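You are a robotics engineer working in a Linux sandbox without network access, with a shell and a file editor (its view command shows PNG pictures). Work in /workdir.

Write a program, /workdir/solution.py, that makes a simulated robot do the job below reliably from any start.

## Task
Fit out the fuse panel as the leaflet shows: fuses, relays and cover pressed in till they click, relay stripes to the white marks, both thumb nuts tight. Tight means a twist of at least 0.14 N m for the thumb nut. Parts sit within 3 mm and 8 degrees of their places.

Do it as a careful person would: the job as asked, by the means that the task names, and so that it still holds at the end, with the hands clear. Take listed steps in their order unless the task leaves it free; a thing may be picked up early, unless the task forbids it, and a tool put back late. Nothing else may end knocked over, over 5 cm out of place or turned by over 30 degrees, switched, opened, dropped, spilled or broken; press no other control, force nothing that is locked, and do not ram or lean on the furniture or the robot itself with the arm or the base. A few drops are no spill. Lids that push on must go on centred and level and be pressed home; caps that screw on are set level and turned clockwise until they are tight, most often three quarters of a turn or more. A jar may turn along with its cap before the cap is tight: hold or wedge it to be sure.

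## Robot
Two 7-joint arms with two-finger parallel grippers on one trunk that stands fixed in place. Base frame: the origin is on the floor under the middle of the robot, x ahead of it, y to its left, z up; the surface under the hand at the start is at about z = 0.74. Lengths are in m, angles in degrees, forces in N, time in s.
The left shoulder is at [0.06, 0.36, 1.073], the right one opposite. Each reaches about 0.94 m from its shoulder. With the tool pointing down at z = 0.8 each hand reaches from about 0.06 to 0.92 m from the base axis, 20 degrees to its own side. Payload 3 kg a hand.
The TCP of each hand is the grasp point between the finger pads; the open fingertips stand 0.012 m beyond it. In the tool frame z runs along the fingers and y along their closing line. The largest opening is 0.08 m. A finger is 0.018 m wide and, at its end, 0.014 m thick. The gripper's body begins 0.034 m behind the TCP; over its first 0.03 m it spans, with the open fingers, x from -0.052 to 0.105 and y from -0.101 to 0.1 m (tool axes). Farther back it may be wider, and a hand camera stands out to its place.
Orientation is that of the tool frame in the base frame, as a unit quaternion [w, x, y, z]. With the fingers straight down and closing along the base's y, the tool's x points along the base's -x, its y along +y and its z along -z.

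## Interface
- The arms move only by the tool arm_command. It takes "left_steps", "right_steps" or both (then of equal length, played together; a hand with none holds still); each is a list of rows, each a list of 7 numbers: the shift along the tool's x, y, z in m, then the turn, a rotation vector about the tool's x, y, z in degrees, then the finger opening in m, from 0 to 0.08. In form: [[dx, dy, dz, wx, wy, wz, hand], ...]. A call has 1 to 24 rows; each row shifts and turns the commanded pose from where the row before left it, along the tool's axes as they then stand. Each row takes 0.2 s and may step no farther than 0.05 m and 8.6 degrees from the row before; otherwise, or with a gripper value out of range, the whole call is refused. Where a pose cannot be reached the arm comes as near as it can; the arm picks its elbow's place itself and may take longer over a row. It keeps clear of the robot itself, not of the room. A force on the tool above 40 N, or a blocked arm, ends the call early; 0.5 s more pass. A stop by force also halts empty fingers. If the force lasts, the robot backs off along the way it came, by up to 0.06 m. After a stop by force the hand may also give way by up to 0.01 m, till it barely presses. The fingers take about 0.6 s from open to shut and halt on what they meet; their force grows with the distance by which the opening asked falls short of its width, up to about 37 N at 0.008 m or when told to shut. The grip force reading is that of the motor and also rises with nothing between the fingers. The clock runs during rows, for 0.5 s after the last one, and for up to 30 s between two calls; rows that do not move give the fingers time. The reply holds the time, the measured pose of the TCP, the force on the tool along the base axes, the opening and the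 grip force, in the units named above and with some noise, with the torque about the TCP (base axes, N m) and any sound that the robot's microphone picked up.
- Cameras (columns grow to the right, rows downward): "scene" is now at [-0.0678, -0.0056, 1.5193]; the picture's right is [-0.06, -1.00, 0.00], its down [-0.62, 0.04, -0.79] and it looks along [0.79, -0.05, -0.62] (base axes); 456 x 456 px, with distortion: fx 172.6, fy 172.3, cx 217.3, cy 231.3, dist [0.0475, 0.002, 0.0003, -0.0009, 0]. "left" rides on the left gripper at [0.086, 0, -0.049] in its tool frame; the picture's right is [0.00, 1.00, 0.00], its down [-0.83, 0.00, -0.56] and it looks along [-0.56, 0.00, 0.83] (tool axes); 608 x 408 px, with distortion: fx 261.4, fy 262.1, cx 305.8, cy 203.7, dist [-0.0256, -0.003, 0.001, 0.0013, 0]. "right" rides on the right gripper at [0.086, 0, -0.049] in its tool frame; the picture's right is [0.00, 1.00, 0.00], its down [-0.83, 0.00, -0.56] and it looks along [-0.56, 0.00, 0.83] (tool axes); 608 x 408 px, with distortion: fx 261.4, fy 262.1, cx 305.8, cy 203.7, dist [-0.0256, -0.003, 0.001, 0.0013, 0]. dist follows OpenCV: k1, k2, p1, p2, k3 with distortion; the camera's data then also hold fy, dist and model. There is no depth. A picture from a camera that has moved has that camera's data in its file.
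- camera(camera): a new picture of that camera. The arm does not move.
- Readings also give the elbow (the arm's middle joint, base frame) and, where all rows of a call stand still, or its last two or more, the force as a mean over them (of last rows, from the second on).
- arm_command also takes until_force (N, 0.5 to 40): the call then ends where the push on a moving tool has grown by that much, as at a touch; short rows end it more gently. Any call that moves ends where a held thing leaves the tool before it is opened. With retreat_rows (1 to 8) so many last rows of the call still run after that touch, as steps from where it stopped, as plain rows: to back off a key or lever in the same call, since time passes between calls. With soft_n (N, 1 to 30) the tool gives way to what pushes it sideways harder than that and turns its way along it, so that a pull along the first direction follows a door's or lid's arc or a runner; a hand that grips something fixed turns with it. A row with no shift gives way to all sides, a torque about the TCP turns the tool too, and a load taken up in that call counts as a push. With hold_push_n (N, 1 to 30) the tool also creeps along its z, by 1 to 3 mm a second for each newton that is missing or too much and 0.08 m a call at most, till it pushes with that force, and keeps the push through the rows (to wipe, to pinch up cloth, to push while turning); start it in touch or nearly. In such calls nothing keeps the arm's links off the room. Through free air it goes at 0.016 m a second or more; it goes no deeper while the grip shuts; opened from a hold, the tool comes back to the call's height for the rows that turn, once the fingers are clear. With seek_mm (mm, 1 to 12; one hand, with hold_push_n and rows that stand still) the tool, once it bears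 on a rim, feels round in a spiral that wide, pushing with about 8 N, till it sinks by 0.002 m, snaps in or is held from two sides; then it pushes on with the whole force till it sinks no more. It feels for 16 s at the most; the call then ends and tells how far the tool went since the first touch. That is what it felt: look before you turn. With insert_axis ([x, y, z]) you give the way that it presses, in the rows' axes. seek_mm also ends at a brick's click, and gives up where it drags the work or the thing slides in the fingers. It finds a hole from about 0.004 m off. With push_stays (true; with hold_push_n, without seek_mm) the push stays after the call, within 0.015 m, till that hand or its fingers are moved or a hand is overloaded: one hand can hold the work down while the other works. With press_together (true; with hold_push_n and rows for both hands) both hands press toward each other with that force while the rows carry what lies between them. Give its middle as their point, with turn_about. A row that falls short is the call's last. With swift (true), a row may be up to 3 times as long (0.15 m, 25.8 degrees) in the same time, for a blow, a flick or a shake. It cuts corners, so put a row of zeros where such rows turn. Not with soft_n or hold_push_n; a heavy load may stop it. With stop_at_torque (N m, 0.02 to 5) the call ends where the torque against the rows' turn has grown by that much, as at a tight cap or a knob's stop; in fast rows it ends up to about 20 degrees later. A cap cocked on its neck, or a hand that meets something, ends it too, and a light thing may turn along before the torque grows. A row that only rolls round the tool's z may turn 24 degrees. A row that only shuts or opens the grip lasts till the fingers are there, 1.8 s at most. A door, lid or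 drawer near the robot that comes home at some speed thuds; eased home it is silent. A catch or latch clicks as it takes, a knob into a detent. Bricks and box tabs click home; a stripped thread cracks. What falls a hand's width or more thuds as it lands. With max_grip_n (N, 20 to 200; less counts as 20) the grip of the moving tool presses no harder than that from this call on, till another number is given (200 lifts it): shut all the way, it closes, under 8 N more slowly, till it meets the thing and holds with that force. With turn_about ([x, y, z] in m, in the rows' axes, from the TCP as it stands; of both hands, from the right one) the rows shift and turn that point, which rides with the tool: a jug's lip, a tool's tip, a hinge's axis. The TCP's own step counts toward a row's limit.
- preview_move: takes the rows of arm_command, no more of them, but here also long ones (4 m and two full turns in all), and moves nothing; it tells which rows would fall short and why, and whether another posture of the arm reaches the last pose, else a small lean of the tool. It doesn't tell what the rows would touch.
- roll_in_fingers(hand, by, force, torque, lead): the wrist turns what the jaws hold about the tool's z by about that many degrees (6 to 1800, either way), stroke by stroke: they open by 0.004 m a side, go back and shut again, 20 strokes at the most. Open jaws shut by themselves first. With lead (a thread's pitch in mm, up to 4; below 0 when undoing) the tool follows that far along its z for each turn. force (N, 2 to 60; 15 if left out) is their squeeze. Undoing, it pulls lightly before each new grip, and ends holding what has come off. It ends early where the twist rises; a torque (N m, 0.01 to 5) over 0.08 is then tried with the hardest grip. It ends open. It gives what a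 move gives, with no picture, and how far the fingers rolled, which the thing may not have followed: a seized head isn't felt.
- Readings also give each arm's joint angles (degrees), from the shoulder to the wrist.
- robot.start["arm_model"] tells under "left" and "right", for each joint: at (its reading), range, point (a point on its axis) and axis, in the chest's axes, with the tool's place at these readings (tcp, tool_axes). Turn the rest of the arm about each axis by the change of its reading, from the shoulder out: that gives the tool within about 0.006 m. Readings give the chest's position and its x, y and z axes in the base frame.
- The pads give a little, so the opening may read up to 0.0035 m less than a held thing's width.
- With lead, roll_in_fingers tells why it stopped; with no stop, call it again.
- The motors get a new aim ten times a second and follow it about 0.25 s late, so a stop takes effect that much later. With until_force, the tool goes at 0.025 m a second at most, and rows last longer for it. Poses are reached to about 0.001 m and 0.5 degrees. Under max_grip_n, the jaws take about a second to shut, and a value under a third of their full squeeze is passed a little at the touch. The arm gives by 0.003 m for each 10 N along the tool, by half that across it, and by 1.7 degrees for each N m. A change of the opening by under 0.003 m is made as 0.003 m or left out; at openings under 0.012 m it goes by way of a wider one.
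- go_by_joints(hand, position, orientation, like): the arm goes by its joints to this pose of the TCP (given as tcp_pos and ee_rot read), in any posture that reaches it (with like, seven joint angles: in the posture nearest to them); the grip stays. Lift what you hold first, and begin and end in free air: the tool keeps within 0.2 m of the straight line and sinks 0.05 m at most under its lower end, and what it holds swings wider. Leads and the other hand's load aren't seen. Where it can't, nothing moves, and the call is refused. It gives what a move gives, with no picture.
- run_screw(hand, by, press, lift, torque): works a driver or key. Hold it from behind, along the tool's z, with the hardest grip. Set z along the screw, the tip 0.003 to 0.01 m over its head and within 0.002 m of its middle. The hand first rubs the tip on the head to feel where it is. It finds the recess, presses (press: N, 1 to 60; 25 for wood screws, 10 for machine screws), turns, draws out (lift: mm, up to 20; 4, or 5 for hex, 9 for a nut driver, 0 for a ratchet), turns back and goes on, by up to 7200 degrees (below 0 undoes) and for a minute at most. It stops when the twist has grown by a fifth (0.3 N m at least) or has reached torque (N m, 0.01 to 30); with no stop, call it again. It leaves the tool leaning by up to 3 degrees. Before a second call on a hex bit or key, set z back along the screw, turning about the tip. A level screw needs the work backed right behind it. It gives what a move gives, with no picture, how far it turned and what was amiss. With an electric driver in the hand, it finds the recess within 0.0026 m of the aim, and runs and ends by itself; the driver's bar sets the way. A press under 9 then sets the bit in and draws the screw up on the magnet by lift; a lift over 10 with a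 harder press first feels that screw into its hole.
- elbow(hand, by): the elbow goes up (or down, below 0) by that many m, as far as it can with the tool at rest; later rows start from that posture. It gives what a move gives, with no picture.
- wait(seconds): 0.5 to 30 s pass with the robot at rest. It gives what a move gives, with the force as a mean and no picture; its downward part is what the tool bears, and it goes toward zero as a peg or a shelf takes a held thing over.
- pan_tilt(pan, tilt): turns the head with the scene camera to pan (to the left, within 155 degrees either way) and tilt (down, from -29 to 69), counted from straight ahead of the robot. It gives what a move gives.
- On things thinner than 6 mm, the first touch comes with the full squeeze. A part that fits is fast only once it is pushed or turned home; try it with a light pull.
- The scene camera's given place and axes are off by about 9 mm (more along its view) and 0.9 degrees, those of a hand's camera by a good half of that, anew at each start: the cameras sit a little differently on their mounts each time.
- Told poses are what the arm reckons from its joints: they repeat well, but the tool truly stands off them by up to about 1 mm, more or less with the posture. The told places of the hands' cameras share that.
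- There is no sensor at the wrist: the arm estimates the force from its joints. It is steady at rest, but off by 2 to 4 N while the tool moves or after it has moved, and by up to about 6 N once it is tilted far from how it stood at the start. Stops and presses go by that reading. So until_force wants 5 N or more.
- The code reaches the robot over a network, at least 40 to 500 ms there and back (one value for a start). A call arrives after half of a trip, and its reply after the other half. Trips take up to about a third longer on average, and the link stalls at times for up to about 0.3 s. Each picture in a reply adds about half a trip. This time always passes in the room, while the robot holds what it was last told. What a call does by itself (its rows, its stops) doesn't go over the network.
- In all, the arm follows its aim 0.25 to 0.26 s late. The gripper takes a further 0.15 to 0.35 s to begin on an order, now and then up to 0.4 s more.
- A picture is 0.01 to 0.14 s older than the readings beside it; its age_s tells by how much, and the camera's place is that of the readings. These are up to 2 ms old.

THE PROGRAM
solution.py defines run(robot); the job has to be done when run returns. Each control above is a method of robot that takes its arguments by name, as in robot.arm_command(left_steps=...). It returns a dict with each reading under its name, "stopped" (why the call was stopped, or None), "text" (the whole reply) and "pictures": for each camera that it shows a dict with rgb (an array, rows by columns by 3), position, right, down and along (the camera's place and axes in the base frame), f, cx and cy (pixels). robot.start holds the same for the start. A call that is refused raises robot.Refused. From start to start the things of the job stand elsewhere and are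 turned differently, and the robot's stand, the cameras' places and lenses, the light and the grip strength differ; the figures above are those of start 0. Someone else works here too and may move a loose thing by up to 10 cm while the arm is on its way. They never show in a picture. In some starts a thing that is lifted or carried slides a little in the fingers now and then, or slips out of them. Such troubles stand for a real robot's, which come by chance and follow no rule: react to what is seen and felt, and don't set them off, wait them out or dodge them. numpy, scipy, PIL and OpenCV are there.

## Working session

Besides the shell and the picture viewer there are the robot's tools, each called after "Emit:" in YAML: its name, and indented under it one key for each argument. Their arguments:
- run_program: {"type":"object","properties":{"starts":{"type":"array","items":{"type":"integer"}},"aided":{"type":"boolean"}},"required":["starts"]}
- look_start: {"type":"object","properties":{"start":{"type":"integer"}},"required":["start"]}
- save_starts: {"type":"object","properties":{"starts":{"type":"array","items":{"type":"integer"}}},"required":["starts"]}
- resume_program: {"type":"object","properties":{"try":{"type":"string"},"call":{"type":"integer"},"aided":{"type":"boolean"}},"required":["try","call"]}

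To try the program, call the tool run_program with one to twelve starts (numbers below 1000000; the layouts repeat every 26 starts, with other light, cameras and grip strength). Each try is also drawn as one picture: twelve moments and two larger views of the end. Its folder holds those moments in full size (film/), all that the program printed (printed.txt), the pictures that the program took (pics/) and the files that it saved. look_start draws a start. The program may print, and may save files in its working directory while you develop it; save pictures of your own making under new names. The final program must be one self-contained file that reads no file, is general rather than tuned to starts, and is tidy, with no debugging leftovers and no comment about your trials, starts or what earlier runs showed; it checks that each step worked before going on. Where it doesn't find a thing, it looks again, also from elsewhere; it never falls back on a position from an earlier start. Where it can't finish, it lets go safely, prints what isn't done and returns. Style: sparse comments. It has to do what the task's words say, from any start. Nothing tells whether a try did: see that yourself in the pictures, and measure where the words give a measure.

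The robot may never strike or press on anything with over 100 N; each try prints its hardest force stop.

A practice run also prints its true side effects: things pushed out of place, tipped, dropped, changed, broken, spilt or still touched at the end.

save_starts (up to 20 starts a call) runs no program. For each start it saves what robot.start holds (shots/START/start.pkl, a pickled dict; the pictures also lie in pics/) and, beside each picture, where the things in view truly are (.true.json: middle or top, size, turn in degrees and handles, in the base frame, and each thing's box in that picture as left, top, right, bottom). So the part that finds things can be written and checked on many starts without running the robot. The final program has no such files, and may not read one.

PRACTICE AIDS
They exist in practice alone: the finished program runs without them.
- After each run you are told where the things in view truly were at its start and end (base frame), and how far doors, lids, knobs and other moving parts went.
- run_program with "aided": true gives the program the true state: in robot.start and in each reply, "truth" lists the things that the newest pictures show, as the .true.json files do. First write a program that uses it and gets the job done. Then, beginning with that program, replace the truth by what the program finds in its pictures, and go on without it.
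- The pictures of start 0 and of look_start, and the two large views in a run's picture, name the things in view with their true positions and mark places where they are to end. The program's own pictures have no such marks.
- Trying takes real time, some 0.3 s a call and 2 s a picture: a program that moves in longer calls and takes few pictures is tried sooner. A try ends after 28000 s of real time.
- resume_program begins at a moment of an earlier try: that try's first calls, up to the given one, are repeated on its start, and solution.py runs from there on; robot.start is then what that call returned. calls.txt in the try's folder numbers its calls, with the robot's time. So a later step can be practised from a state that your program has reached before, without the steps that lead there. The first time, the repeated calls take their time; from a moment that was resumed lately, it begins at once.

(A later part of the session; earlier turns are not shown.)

View /workdir/tmp/sheet_a.png

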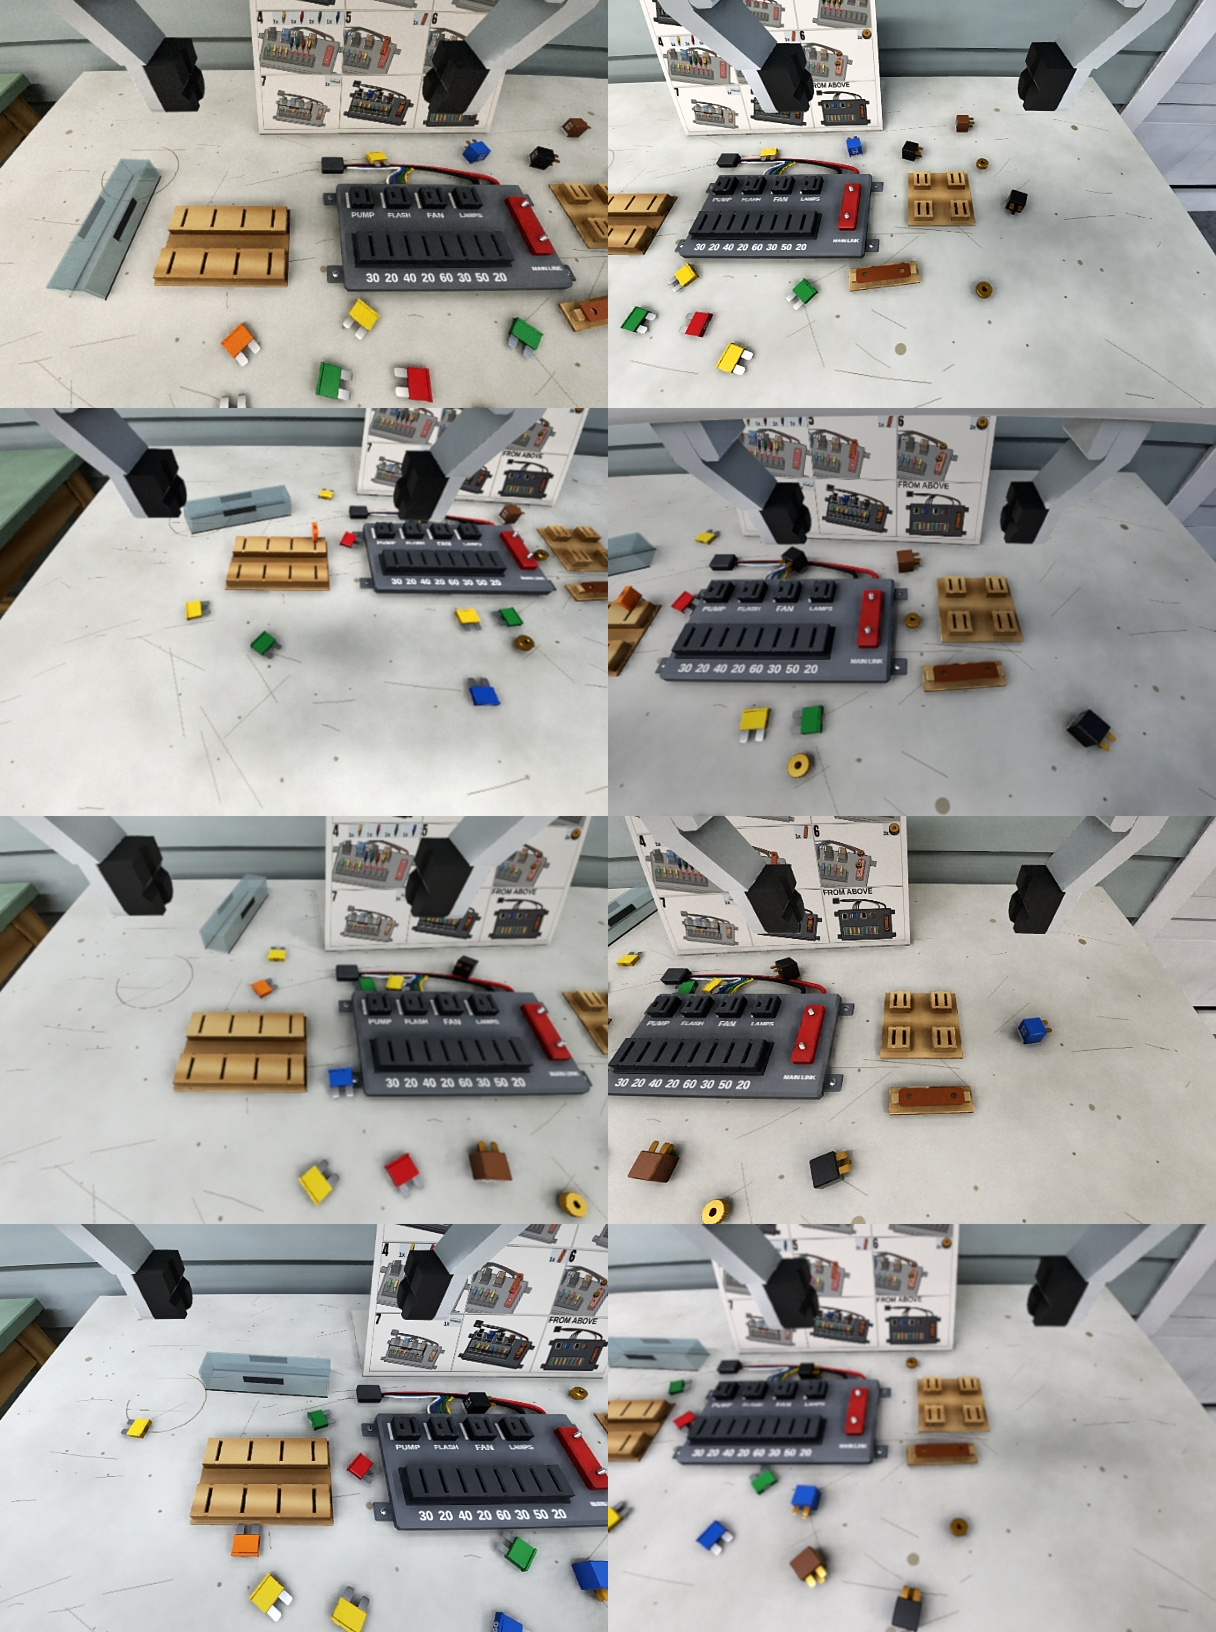

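View /workdir/tmp/sheet_b.png

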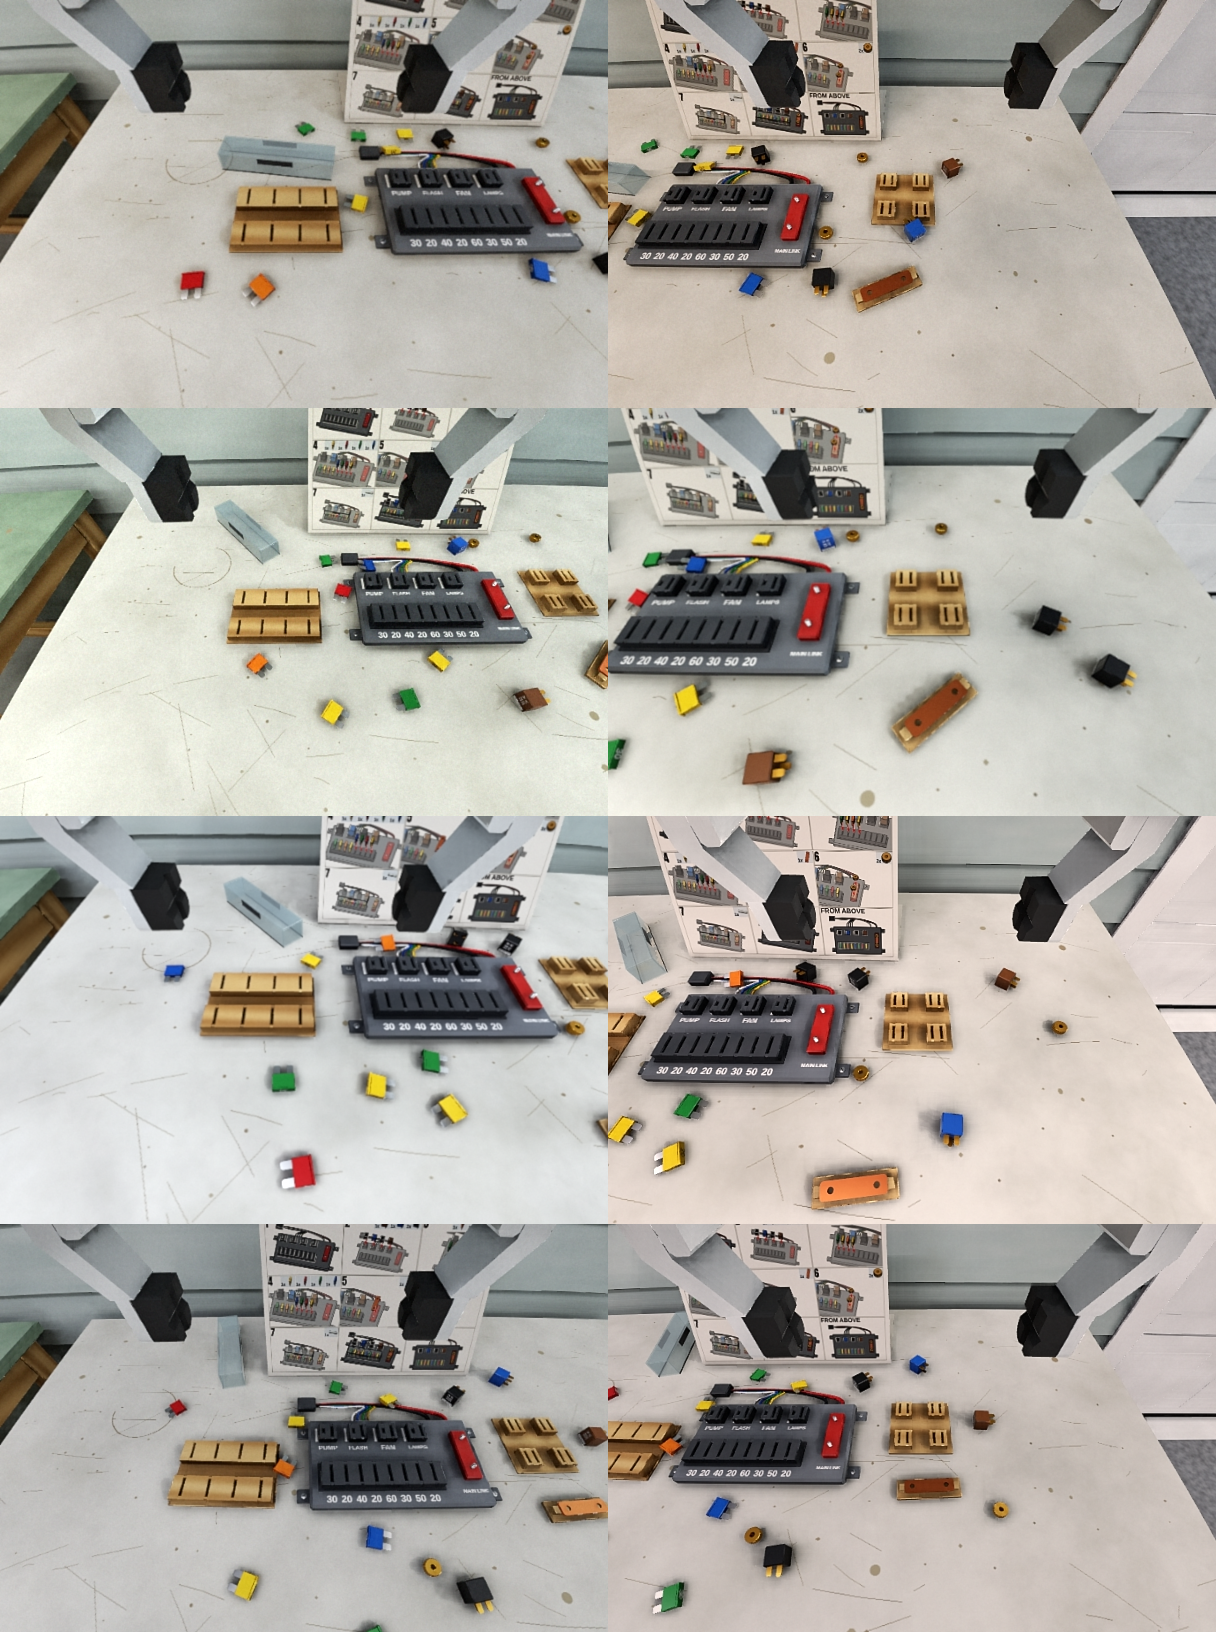

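Emit:
save_starts:
  starts: [13,14,15,16,17,18,19,20,21,22,23,24,25,26,27]

```text
shots/13: start.pkl, pics/000_scene.true.json, pics/000_right.true.json, pics/000_left.true.json
shots/14: start.pkl, pics/000_scene.true.json, pics/000_right.true.json, pics/000_left.true.json
shots/15: start.pkl, pics/000_scene.true.json, pics/000_right.true.json, pics/000_left.true.json
shots/16: start.pkl, pics/000_scene.true.json, pics/000_right.true.json, pics/000_left.true.json
shots/17: start.pkl, pics/000_scene.true.json, pics/000_right.true.json, pics/000_left.true.json
shots/18: start.pkl, pics/000_scene.true.json, pics/000_right.true.json, pics/000_left.true.json
shots/19: start.pkl, pics/000_scene.true.json, pics/000_right.true.json, pics/000_left.true.json
shots/20: start.pkl, pics/000_scene.true.json, pics/000_right.true.json, pics/000_left.true.json
shots/21: start.pkl, pics/000_scene.true.json, pics/000_right.true.json, pics/000_left.true.json
shots/22: start.pkl, pics/000_scene.true.json, pics/000_right.true.json, pics/000_left.true.json
shots/23: start.pkl, pics/000_scene.true.json, pics/000_right.true.json, pics/000_left.true.json
shots/24: start.pkl, pics/000_scene.true.json, pics/000_right.true.json, pics/000_left.true.json
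shots/25: start.pkl, pics/000_scene.true.json, pics/000_right.true.json, pics/000_left.true.json
shots/26: start.pkl, pics/000_scene.true.json, pics/000_right.true.json, pics/000_left.true.json
shots/27: start.pkl, pics/000_scene.true.json, pics/000_right.true.json, pics/000_left.true.json
```

```bash
cd /workdir; mkdir -p dev; cat > dev/x_lib.py <<'E'
import numpy as np, cv2, pickle, time
from scipy.spatial.transform import Rotation as Rot
def q2R(q): return Rot.from_quat([q[1],q[2],q[3],q[0]]).as_matrix()
def R2q(R):
    q=Rot.from_matrix(R).as_quat(); return [float(q[3]),float(q[0]),float(q[1]),float(q[2])]
def rot(ax,deg):
    ax=np.asarray(ax,float); return Rot.from_rotvec(ax/np.linalg.norm(ax)*np.radians(deg)).as_matrix()
X,Y,Z=np.eye(3)
DOWN=np.diag([-1.,1.,-1.])
def ori(yaw=0,pitch=0): return rot(Z,yaw)@rot(Y,-pitch)@DOWN
class Bot:
    def __init__(s,robot):
        s.r=robot; s.last=robot.start; s.grip={h:robot.start[h+'_grip_width'] for h in('left','right')}; s.n=0
        s.grip={h:min(0.08,round(v+0.0004,3)) for h,v in s.grip.items()}
    def pose(s,h): return np.array(s.last[h+'_tcp_pos']),q2R(s.last[h+'_ee_rot'])
    def rows(s,p0,R0,p1,R1,g,step=0.045,ang=8.0):
        rv=Rot.from_matrix(R0.T@R1).as_rotvec()
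        n=int(max(1,np.ceil(np.linalg.norm(p1-p0)/step),np.ceil(np.degrees(np.linalg.norm(rv))/ang)))
        out=[];R=R0;dR=Rot.from_rotvec(rv/n).as_matrix()
        for i in range(n):
            out.append([*map(float,R.T@(p1-p0)/n),*map(float,np.degrees(rv/n)),float(g)]);R=R@dR
        return out
    def cmd(s,h,rows,**k):
        for i in range(0,len(rows),24):
            s.last=s.r.arm_command(**{h+'_steps':rows[i:i+24]},**k)
            if s.last['stopped']: print('stopped',s.last['stopped']);break
        return s.last
    def move(s,h,p,R=None,g=None,step=0.045,ang=8.0,**k):
        p0,R0=s.pose(h)
        if R is None:R=R0
        if g is not None:s.grip[h]=g
        r=s.cmd(h,s.rows(p0,R0,np.array(p,float),R,s.grip[h],step,ang),**k)
        p1,R1=s.pose(h)
        print(h,'err mm',np.round((p1-p)*1e3,2),'deg',np.round(np.degrees(Rot.from_matrix(R1@R.T).as_rotvec()),2),'F',r[h+'_force'],'w',r[h+'_grip_width'],'t',r['time_s'],'q',r[h+'_joint angles'])
        return r
    def shot(s,c,name):
        r=s.r.camera(camera=c); s.last={**s.last,**r}
        pickle.dump(r,open(name+'.pkl','wb'))
        cv2.imwrite(name+'.png',r['pictures'][c]['rgb'][::-1,::-1,::-1] if c!='scene' else r['pictures'][c]['rgb'][...,::-1])
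        return r
E
cat > dev/x1.py <<'E'
def run(robot):
    b=Bot(robot)
    print([m for m in dir(robot) if not m.startswith('__')])
    b.move('right',[0.5,-0.4,1.05])
    r=b.move('left',[0.7,0.0,1.0],ori(0,35))
    print(r['text'],r.keys(),r['pictures'].keys())
    r=b.shot('left','a0'); print(r['text'],r.keys())
    for i,(p,pi) in enumerate([([0.8,0.0,1.0],35),([0.86,0.06,1.0],35),([0.86,-0.06,1.0],35),([0.84,0.06,0.92],35),([0.84,-0.06,0.92],35),([0.82,-0.07,0.85],35),([0.82,0.03,0.85],35)]):
        b.move('left',p,ori(0,pi)); b.shot('left',f'l{i}')
    b.move('left',[0.7,0,0.92],ori(0,0))
    for i,(p,pi) in enumerate([([0.66,-0.03,0.9],-30),([0.66,0.02,0.84],-20),([0.66,-0.1,0.84],-20),([0.72,0.02,0.83],-10),([0.62,0.02,0.83],0),([0.52,0.06,0.79],0)]):
        b.move('left',p,ori(0,pi)); b.shot('left',f'p{i}')
E
cat dev/x_lib.py dev/x1.py > solution.py
```

```text
(no output)
```

Emit:
run_program:
  starts: [0]
  aided: true

```text
start 0: the program ran to its end; ended at 36 s after 30 calls; force stops 0; side effects: none; picture: runs/004_start0/film.png
truly, at the start (base frame, m): copper link middle [0.556, -0.226, 0.755], turned 7.0 degrees; green fuse middle [0.492, 0.102, 0.744], turned -103.0 degrees; yellow fuse middle [0.795, 0.011, 0.749], turned -16.0 degrees; orange fuse middle [0.525, 0.2, 0.744], turned -134.0 degrees; yellow fuse middle [0.45, -0.047, 0.744], turned -106.0 degrees; blue fuse middle [0.464, 0.201, 0.744], turned 6.0 degrees; green fuse middle [0.53, -0.112, 0.744], turned 139.0 degrees; red fuse middle [0.491, 0.023, 0.744], turned 84.0 degrees; yellow fuse middle [0.552, 0.069, 0.744], turned 139.0 degrees; black relay middle [0.796, -0.27, 0.753], turned -111.0 degrees; blue relay middle [0.814, -0.154, 0.753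], turned 15.0 degrees; black relay middle [0.674, -0.44, 0.753], turned 157.0 degrees; brown relay middle [0.879, -0.38, 0.753], turned -90.0 degrees; thumb nut middle [0.533, -0.365, 0.746], turned -87.0 degrees; thumb nut middle [0.768, -0.4, 0.746], turned 92.0 degrees; fuse cover middle [0.668, 0.388, 0.76], turned -3.0 degrees
truly, at the end (base frame, m): copper link middle [0.556, -0.226, 0.755], turned 7.0 degrees; green fuse middle [0.492, 0.102, 0.744], turned -103.0 degrees; yellow fuse middle [0.795, 0.011, 0.749], turned -16.0 degrees; orange fuse middle [0.525, 0.2, 0.744], turned -134.0 degrees; yellow fuse middle [0.45, -0.047, 0.744], turned -106.0 degrees; blue fuse middle [0.464, 0.201, 0.744], turned 6.0 degrees; green fuse middle [0.53, -0.112, 0.744], turned 139.0 degrees; red fuse middle [0.491, 0.023, 0.744], turned 84.0 degrees; yellow fuse middle [0.552, 0.069, 0.744], turned 139.0 degrees; black relay middle [0.796, -0.27, 0.753], turned -111.0 degrees; blue relay middle [0.814, -0.154, 0.753], turned 15.0 degrees; black relay middle [0.674, -0.44, 0.753], turned 157.0 degrees; brown relay middle [0.879, -0.38, 0.753], turned -90.0 degrees; thumb nut middle [0.533, -0.365, 0.746], turned -87.0 degrees; thumb nut middle [0.768, -0.4, 0.746], turned 92.0 degrees; fuse cover middle [0.668, 0.388, 0.76], turned -3.0 degrees
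 [-0.0, -0.0002, 1.0728]
chest axes: [[1.0, -0.0001, 0.0], [0.0001, 1.0, 0.0], [0.0, 0.0, 1.0]]
head pan, tilt: [-3.3, 38.1] dict_keys(['stopped', 'text', 'time_s', 'left_tcp_pos', 'left_ee_rot', 'left_force', 'left_moment', 'left_grip_width', 'left_grip_force', 'left_joint angles', 'left_elbow', 'right_tcp_pos', 'right_ee_rot', 'right_force', 'right_moment', 'right_grip_width', 'right_grip_force', 'right_joint angles', 'right_elbow', "left joints allow a turn about the tool's z of", 'chest position', 'chest axes', 'head pan, tilt', 'truth', 'pictures']) dict_keys([])
taken dict_keys(['stopped', 'text', 'taken', 'truth', 'pictures'])
left err mm [ 0.4  1.1 -0.4] deg [-0.03 -0.02  0.11] F [1.1, -1.7, 1.6] w 0.0799 t 5.4 q [27.8, 41.2, -1.1, 78.8, -28.7, 31.4, 48.2]
left err mm [ 0.  -0.6  0.1] deg [0.11 0.2  0.03] F [-0.2, -2.5, -0.2] w 0.0799 t 7.8 q [20.7, 48.0, 1.5, 67.8, -24.3, 33.6, 38.0]
left err mm [-1.2 10.9  0.1] deg [ 0.11 -0.02  0.03] F [1.7, -0.6, -1.3] w 0.0799 t 10.6 q [29.6, 70.3, 0.2, 27.7, -21.3, 52.6, 38.2]
left err mm [ 0.  -0.7  0.2] deg [ 0.   -0.02  0.  ] F [0.3, 0.0, 1.4] w 0.0799 t 13.5 q [23.4, 50.2, -2.9, 75.8, -26.8, 23.4, 44.0]
left err mm [0.4 0.3 0.4] deg [ 0.07 -0.02  0.14] F [-0.9, -1.6, 1.2] w 0.0799 t 15.3 q [31.5, 65.8, -2.8, 46.9, -24.0, 39.1, 46.1]
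left err mm [-0.2  0.7 -1.2] deg [ 0.   -0.17  0.  ] F [0.2, -1.4, -0.3] w 0.0799 t 17.6 q [33.7, 68.6, -5.4, 52.2, -25.9, 31.8, 51.9]
left err mm [-0.3 -0.8 -0.1] deg [-0.18 -0.02 -0.18] F [0.7, -0.8, -0.1] w 0.0799 t 19.3 q [28.3, 56.4, -6.9, 75.4, -28.2, 18.5, 50.5]
left err mm [0.6 1.  0.7] deg [ 0.    0.11 -0.34] F [2.3, -0.1, -0.6] w 0.0799 t 21.5 q [18.9, 43.2, 14.2, 77.9, -11.1, 60.3, 34.6]
left err mm [3.4 2.8 1. ] deg [-0.27 -3.04  0.31] F [2.3, -2.5, -0.6] w 0.0799 t 23.2 q [25.2, 76.4, 17.0, 19.0, -2.1, 108.3, 32.7]
left err mm [-1.  -0.8  0.2] deg [ 0.23  0.28 -0.04] F [-0.2, 0.1, 0.8] w 0.0799 t 26.2 q [17.1, 53.8, 15.2, 69.8, -3.1, 75.7, 29.4]
left err mm [ 0.  18.3  1.3] deg [ 0.11  0.04 -0.02] F [0.6, -1.5, 0.4] w 0.0799 t 29.3 q [29.5, 77.4, 14.7, 25.7, -3.1, 94.2, 35.1]
left err mm [-1.1  0.  -0.1] deg [-0.01  0.1  -0.11] F [1.0, -0.1, 2.6] w 0.0799 t 31.4 q [20.6, 59.1, 9.4, 61.0, -3.9, 69.4, 27.7]
left err mm [ 1.1 -0.4 -0.2] deg [-0.34 -0.57  0.11] F [1.8, 0.5, 0.3] w 0.0799 t 33.2 q [23.9, 37.1, 7.9, 103.1, -7.5, 39.6, 36.1]
left err mm [-1.1  0.6  0.5] deg [0.23 0.   0.  ] F [2.4, -0.8, -1.4] w 0.0799 t 35.0 q [24.9, 28.8, 7.4, 126.4, -8.8, 25.3, 39.4]
```

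```bash
cd /workdir; ls runs/004_start0 runs/004_start0/*/; head -c 3000 runs/004_start0/printed.txt; cat runs/004_start0/calls.txt | head -8
```

```text
runs/004_start0:
a0.pkl
a0.png
calls.txt
film
film.png
l0.pkl
l0.png
l1.pkl
l1.png
l2.pkl
l2.png
l3.pkl
l3.png
l4.pkl
l4.png
l5.pkl
l5.png
l6.pkl
l6.png
p0.pkl
p0.png
p1.pkl
p1.png
p2.pkl
p2.png
p3.pkl
p3.png
p4.pkl
p4.png
p5.pkl
p5.png
pics
printed.txt
solution.py

runs/004_start0/film/:
00_0s.png
01_5s.png
02_5s.png
03_11s.png
04_18s.png
05_18s.png
06_23s.png
07_23s.png
08_29s.png
09_35s.png
10_35s.png
11_36s.png

runs/004_start0/pics/:
000_left.json
000_left.png
000_right.json
000_right.png
000_scene.json
000_scene.png
003_left.json
003_left.png
006_left.json
006_left.png
008_left.json
008_left.png
011_left.json
011_left.png
013_left.json
013_left.png
015_left.json
015_left.png
018_left.json
018_left.png
020_left.json
020_left.png
024_left.json
024_left.png
026_left.json
026_left.png
029_left.json
029_left.png
031_left.json
031_left.png
033_left.json
033_left.png
036_left.json
036_left.png
['Refused', '_answer', '_n', 'start']
right err mm [-0.1 -0.1  0. ] deg [0.11 0.   0.11] F [1.9, -0.2, -0.8] w 0.0799 t 1.5 q [-1.0, -16.9, -4.1, 140.2, -1.2, 56.5, -4.3]
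left err mm [-0.1 -1.   0.2] deg [-0.11 -0.06 -0.03] F [1.2, -0.6, -0.6] w 0.0799 t 3.6 q [34.6, 25.9, -5.1, 103.0, -37.3, 24.8, 61.2]
time_s: 3.6
left_tcp_pos: [0.6999, -0.001, 1.0002]
left_ee_rot: [0.301, 0.0, 0.953, -0.001]
left_force: [1.2, -0.6, -0.6]
left_moment: [0.08, 0.18, -0.02]
left_grip_width: 0.0799
left_grip_force: 0.1
left_joint angles: [34.6, 25.9, -5.1, 103.0, -37.3, 24.8, 61.2]
left_elbow: [0.2388, 0.2459, 1.321]
right_tcp_pos: [0.4999, -0.4003, 1.05]
right_ee_rot: [0.001, 0.0, 1.0, 0.0]
right_force: [2.6, -0.6, -0.1]
right_moment: [0.11, 0.32, 0.14]
right_grip_width: 0.0799
right_grip_force: 0.1
right_joint angles: [-1.0, -16.9, -4.0, 140.2, -1.4, 56.5, -4.1]
right_elbow: [0.0468, -0.3661, 1.3989]
left joints allow a turn about the tool's z of: [280.0, -120.0]
chest position: [-0.0, -0.0002, 1.0728]
chest axes: [[1.0, -0.0001, 0.0], [0.0001, 1.0, 0.0], [0.0, 0.0, 1.0]]
head pan, tilt: [-3.3, 38.1] dict_keys(['stopped', 'text', 'time_s', 'left_tcp_pos', 'left_ee_rot', 'left_force', 'left_moment', 'left_grip_width', 'left_grip_force', 'left_joint angles', 'left_elbow', 'right_tcp_pos', 'right_ee_rot', 'right_force', 'right_moment', 'right_grip_width', 'right_grip_force', 'right_joint angles', 'right_elbow', "left joints allow a turn about the tool's z of", 'chest position', 'chest axes', 'head pan, tilt', 'truth', 'pictures']) dict_keys([])
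taken dict_keys(['stopped', 'text', 'taken', 'truth', 'pictures'])
left err mm [ 0.4  1.1 -0.4] deg [-0.03 -0.02  0.11] F [1.1, -1.7, 1.6] w 0.0799 t 5.4 q [27.8, 41.2, -1.1, 78.8, -28.7, 31.4, 48.2]
left err mm [ 0.  -0.6  0.1] deg [0.11 0.2  0.03] F [-0.2, -2.5, -0.2] w 0.0799 t 7.8 q [20.7, 48.0, 1.5, 67.8, -24.3, 33.6, 38.0]
left err mm [-1.2 10.9  0.1] deg [ 0.11 -0.02  0.03] F [1.7, -0.6, -1.3] w 0.0799 t 10.6 q [29.6, 70.3, 0.2, 27.7, -21.3, 52.6, 38.2]
left err mm [ 0.  -0.7  0.2] deg [ 0.   -0.02  0.  ] F [0.3, 0.0, 1.4] w 0.0799 t 13.5 q [23.4, 50.2, -2.9, 75.8, -26.8, 23.4, 44.0]
left err mm [0.4 0.3 0.4] deg [ 0.07 -0.02  0.14] F [-0.9, -1.6, 1.2] w 0.0799 t 15.3 q [31.5, 65.8, -2.8, 46.9, -24.0, 39.1, 46.1]
left err mm [-0.2  0.7 -1.2] deg [ 0.   -0.17  0.  ] F [0.2, -1.4, -0.3] w 0.0799 t 17.6 q [33.7, 68.6, -5.4, 52.2, -25.9, 31.8, 51.9]
left err mm [-0.3 -0.8 -0.1] deg [-0.18 -0.02 -0.18] F [0.7, -0.8, -0.1] w 0.0799 t 19.3 q [28.3, 56.4, -6.9, 75.4, -28.2, 18.5, 50.5]
left err mm [0.6 1.  0.7] deg [ 0.    0.11 -0.34] F [2.3, -0.1, -0.6] w 0.0799 t 21.5 q [18.9, 43.2, 14.2, 77.9, -11.1, 60.3, 34.6]
left err mm [3.4 2.8 1. ] deg [-0.27 -3.04  0.31] F [2.3, -2.5, -0.6] w 0.0799 t 23.2 q [25.2, 76.4, 17.0, 19.0, -2.1, 108.3, 32.7]
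left err mm [-1.  -0.8  0.2] deg [ 0.23  0.28 -0.04] F [-0.2, 0.1, 0.8] w 0.0799 t 26.2 q [17.1, 53.8, 15.2, 69.8, -3.1, 75.7, 29.4]
left err mm [ 0.  18.3  1.3] deg [ 0.11  0.04 -0.02]1 1.5 s arm_command
2 3.6 s arm_command
3 3.9 s camera
4 5.4 s arm_command
5 5.7 s camera
6 7.8 s arm_command
7 8.0 s camera
8 10.6 s arm_command
```

View /workdir/runs/004_start0/film.png

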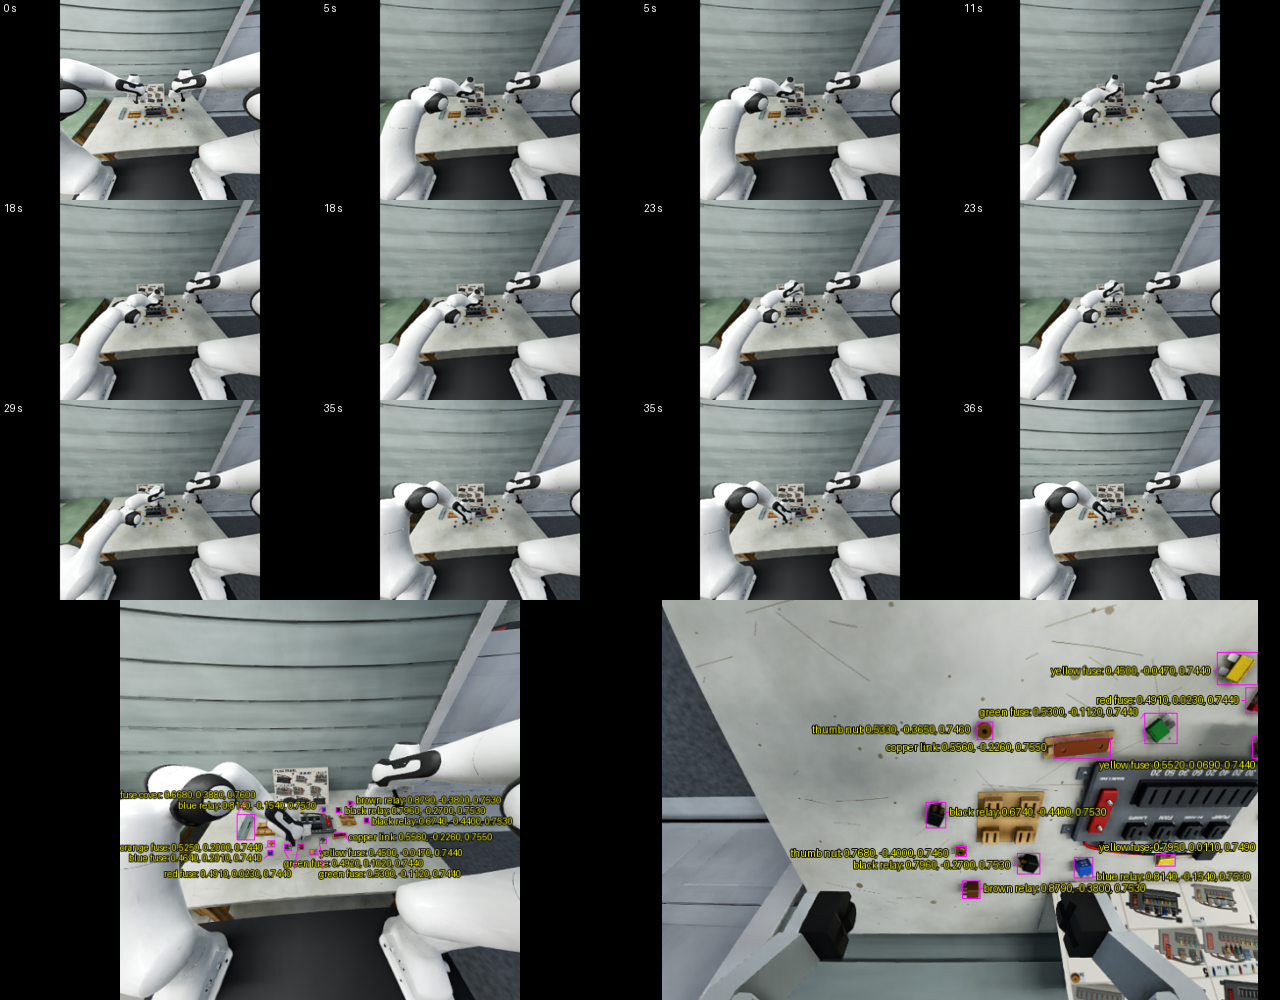

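```bash
cd /workdir; cat > dev/mont.py <<'E'
import sys,cv2,numpy as np
out,cols,scale=sys.argv[1],int(sys.argv[2]),float(sys.argv[3])
ims=[]
for f in sys.argv[4:]:
    im=cv2.imread(f)
    if '/pics/' in f and 'scene' not in f: im=im[::-1,::-1].copy()
    im=cv2.resize(im,None,fx=scale,fy=scale,interpolation=cv2.INTER_CUBIC if scale>=1 else cv2.INTER_AREA)
    cv2.putText(im,f.split('/')[-1][:-4],(3,14),0,0.5,(255,0,255),1)
    ims.append(im)
h=max(i.shape[0] for i in ims);w=max(i.shape[1] for i in ims)
ims=[cv2.copyMakeBorder(i,0,h-i.shape[0],0,w-i.shape[1],0) for i in ims]
while len(ims)%cols: ims.append(np.zeros_like(ims[0]))
cv2.imwrite(out,np.vstack([np.hstack(ims[i:i+cols]) for i in range(0,len(ims),cols)]))
E
R=runs/004_start0; python3 dev/mont.py tmp/m.png 2 1.4 $R/a0.png $R/l0.png $R/l1.png $R/l2.png $R/l5.png $R/l6.png;  python3 dev/mont.py tmp/m2.png 2 1.4 $R/p?.png
```

```text
(no output)
```

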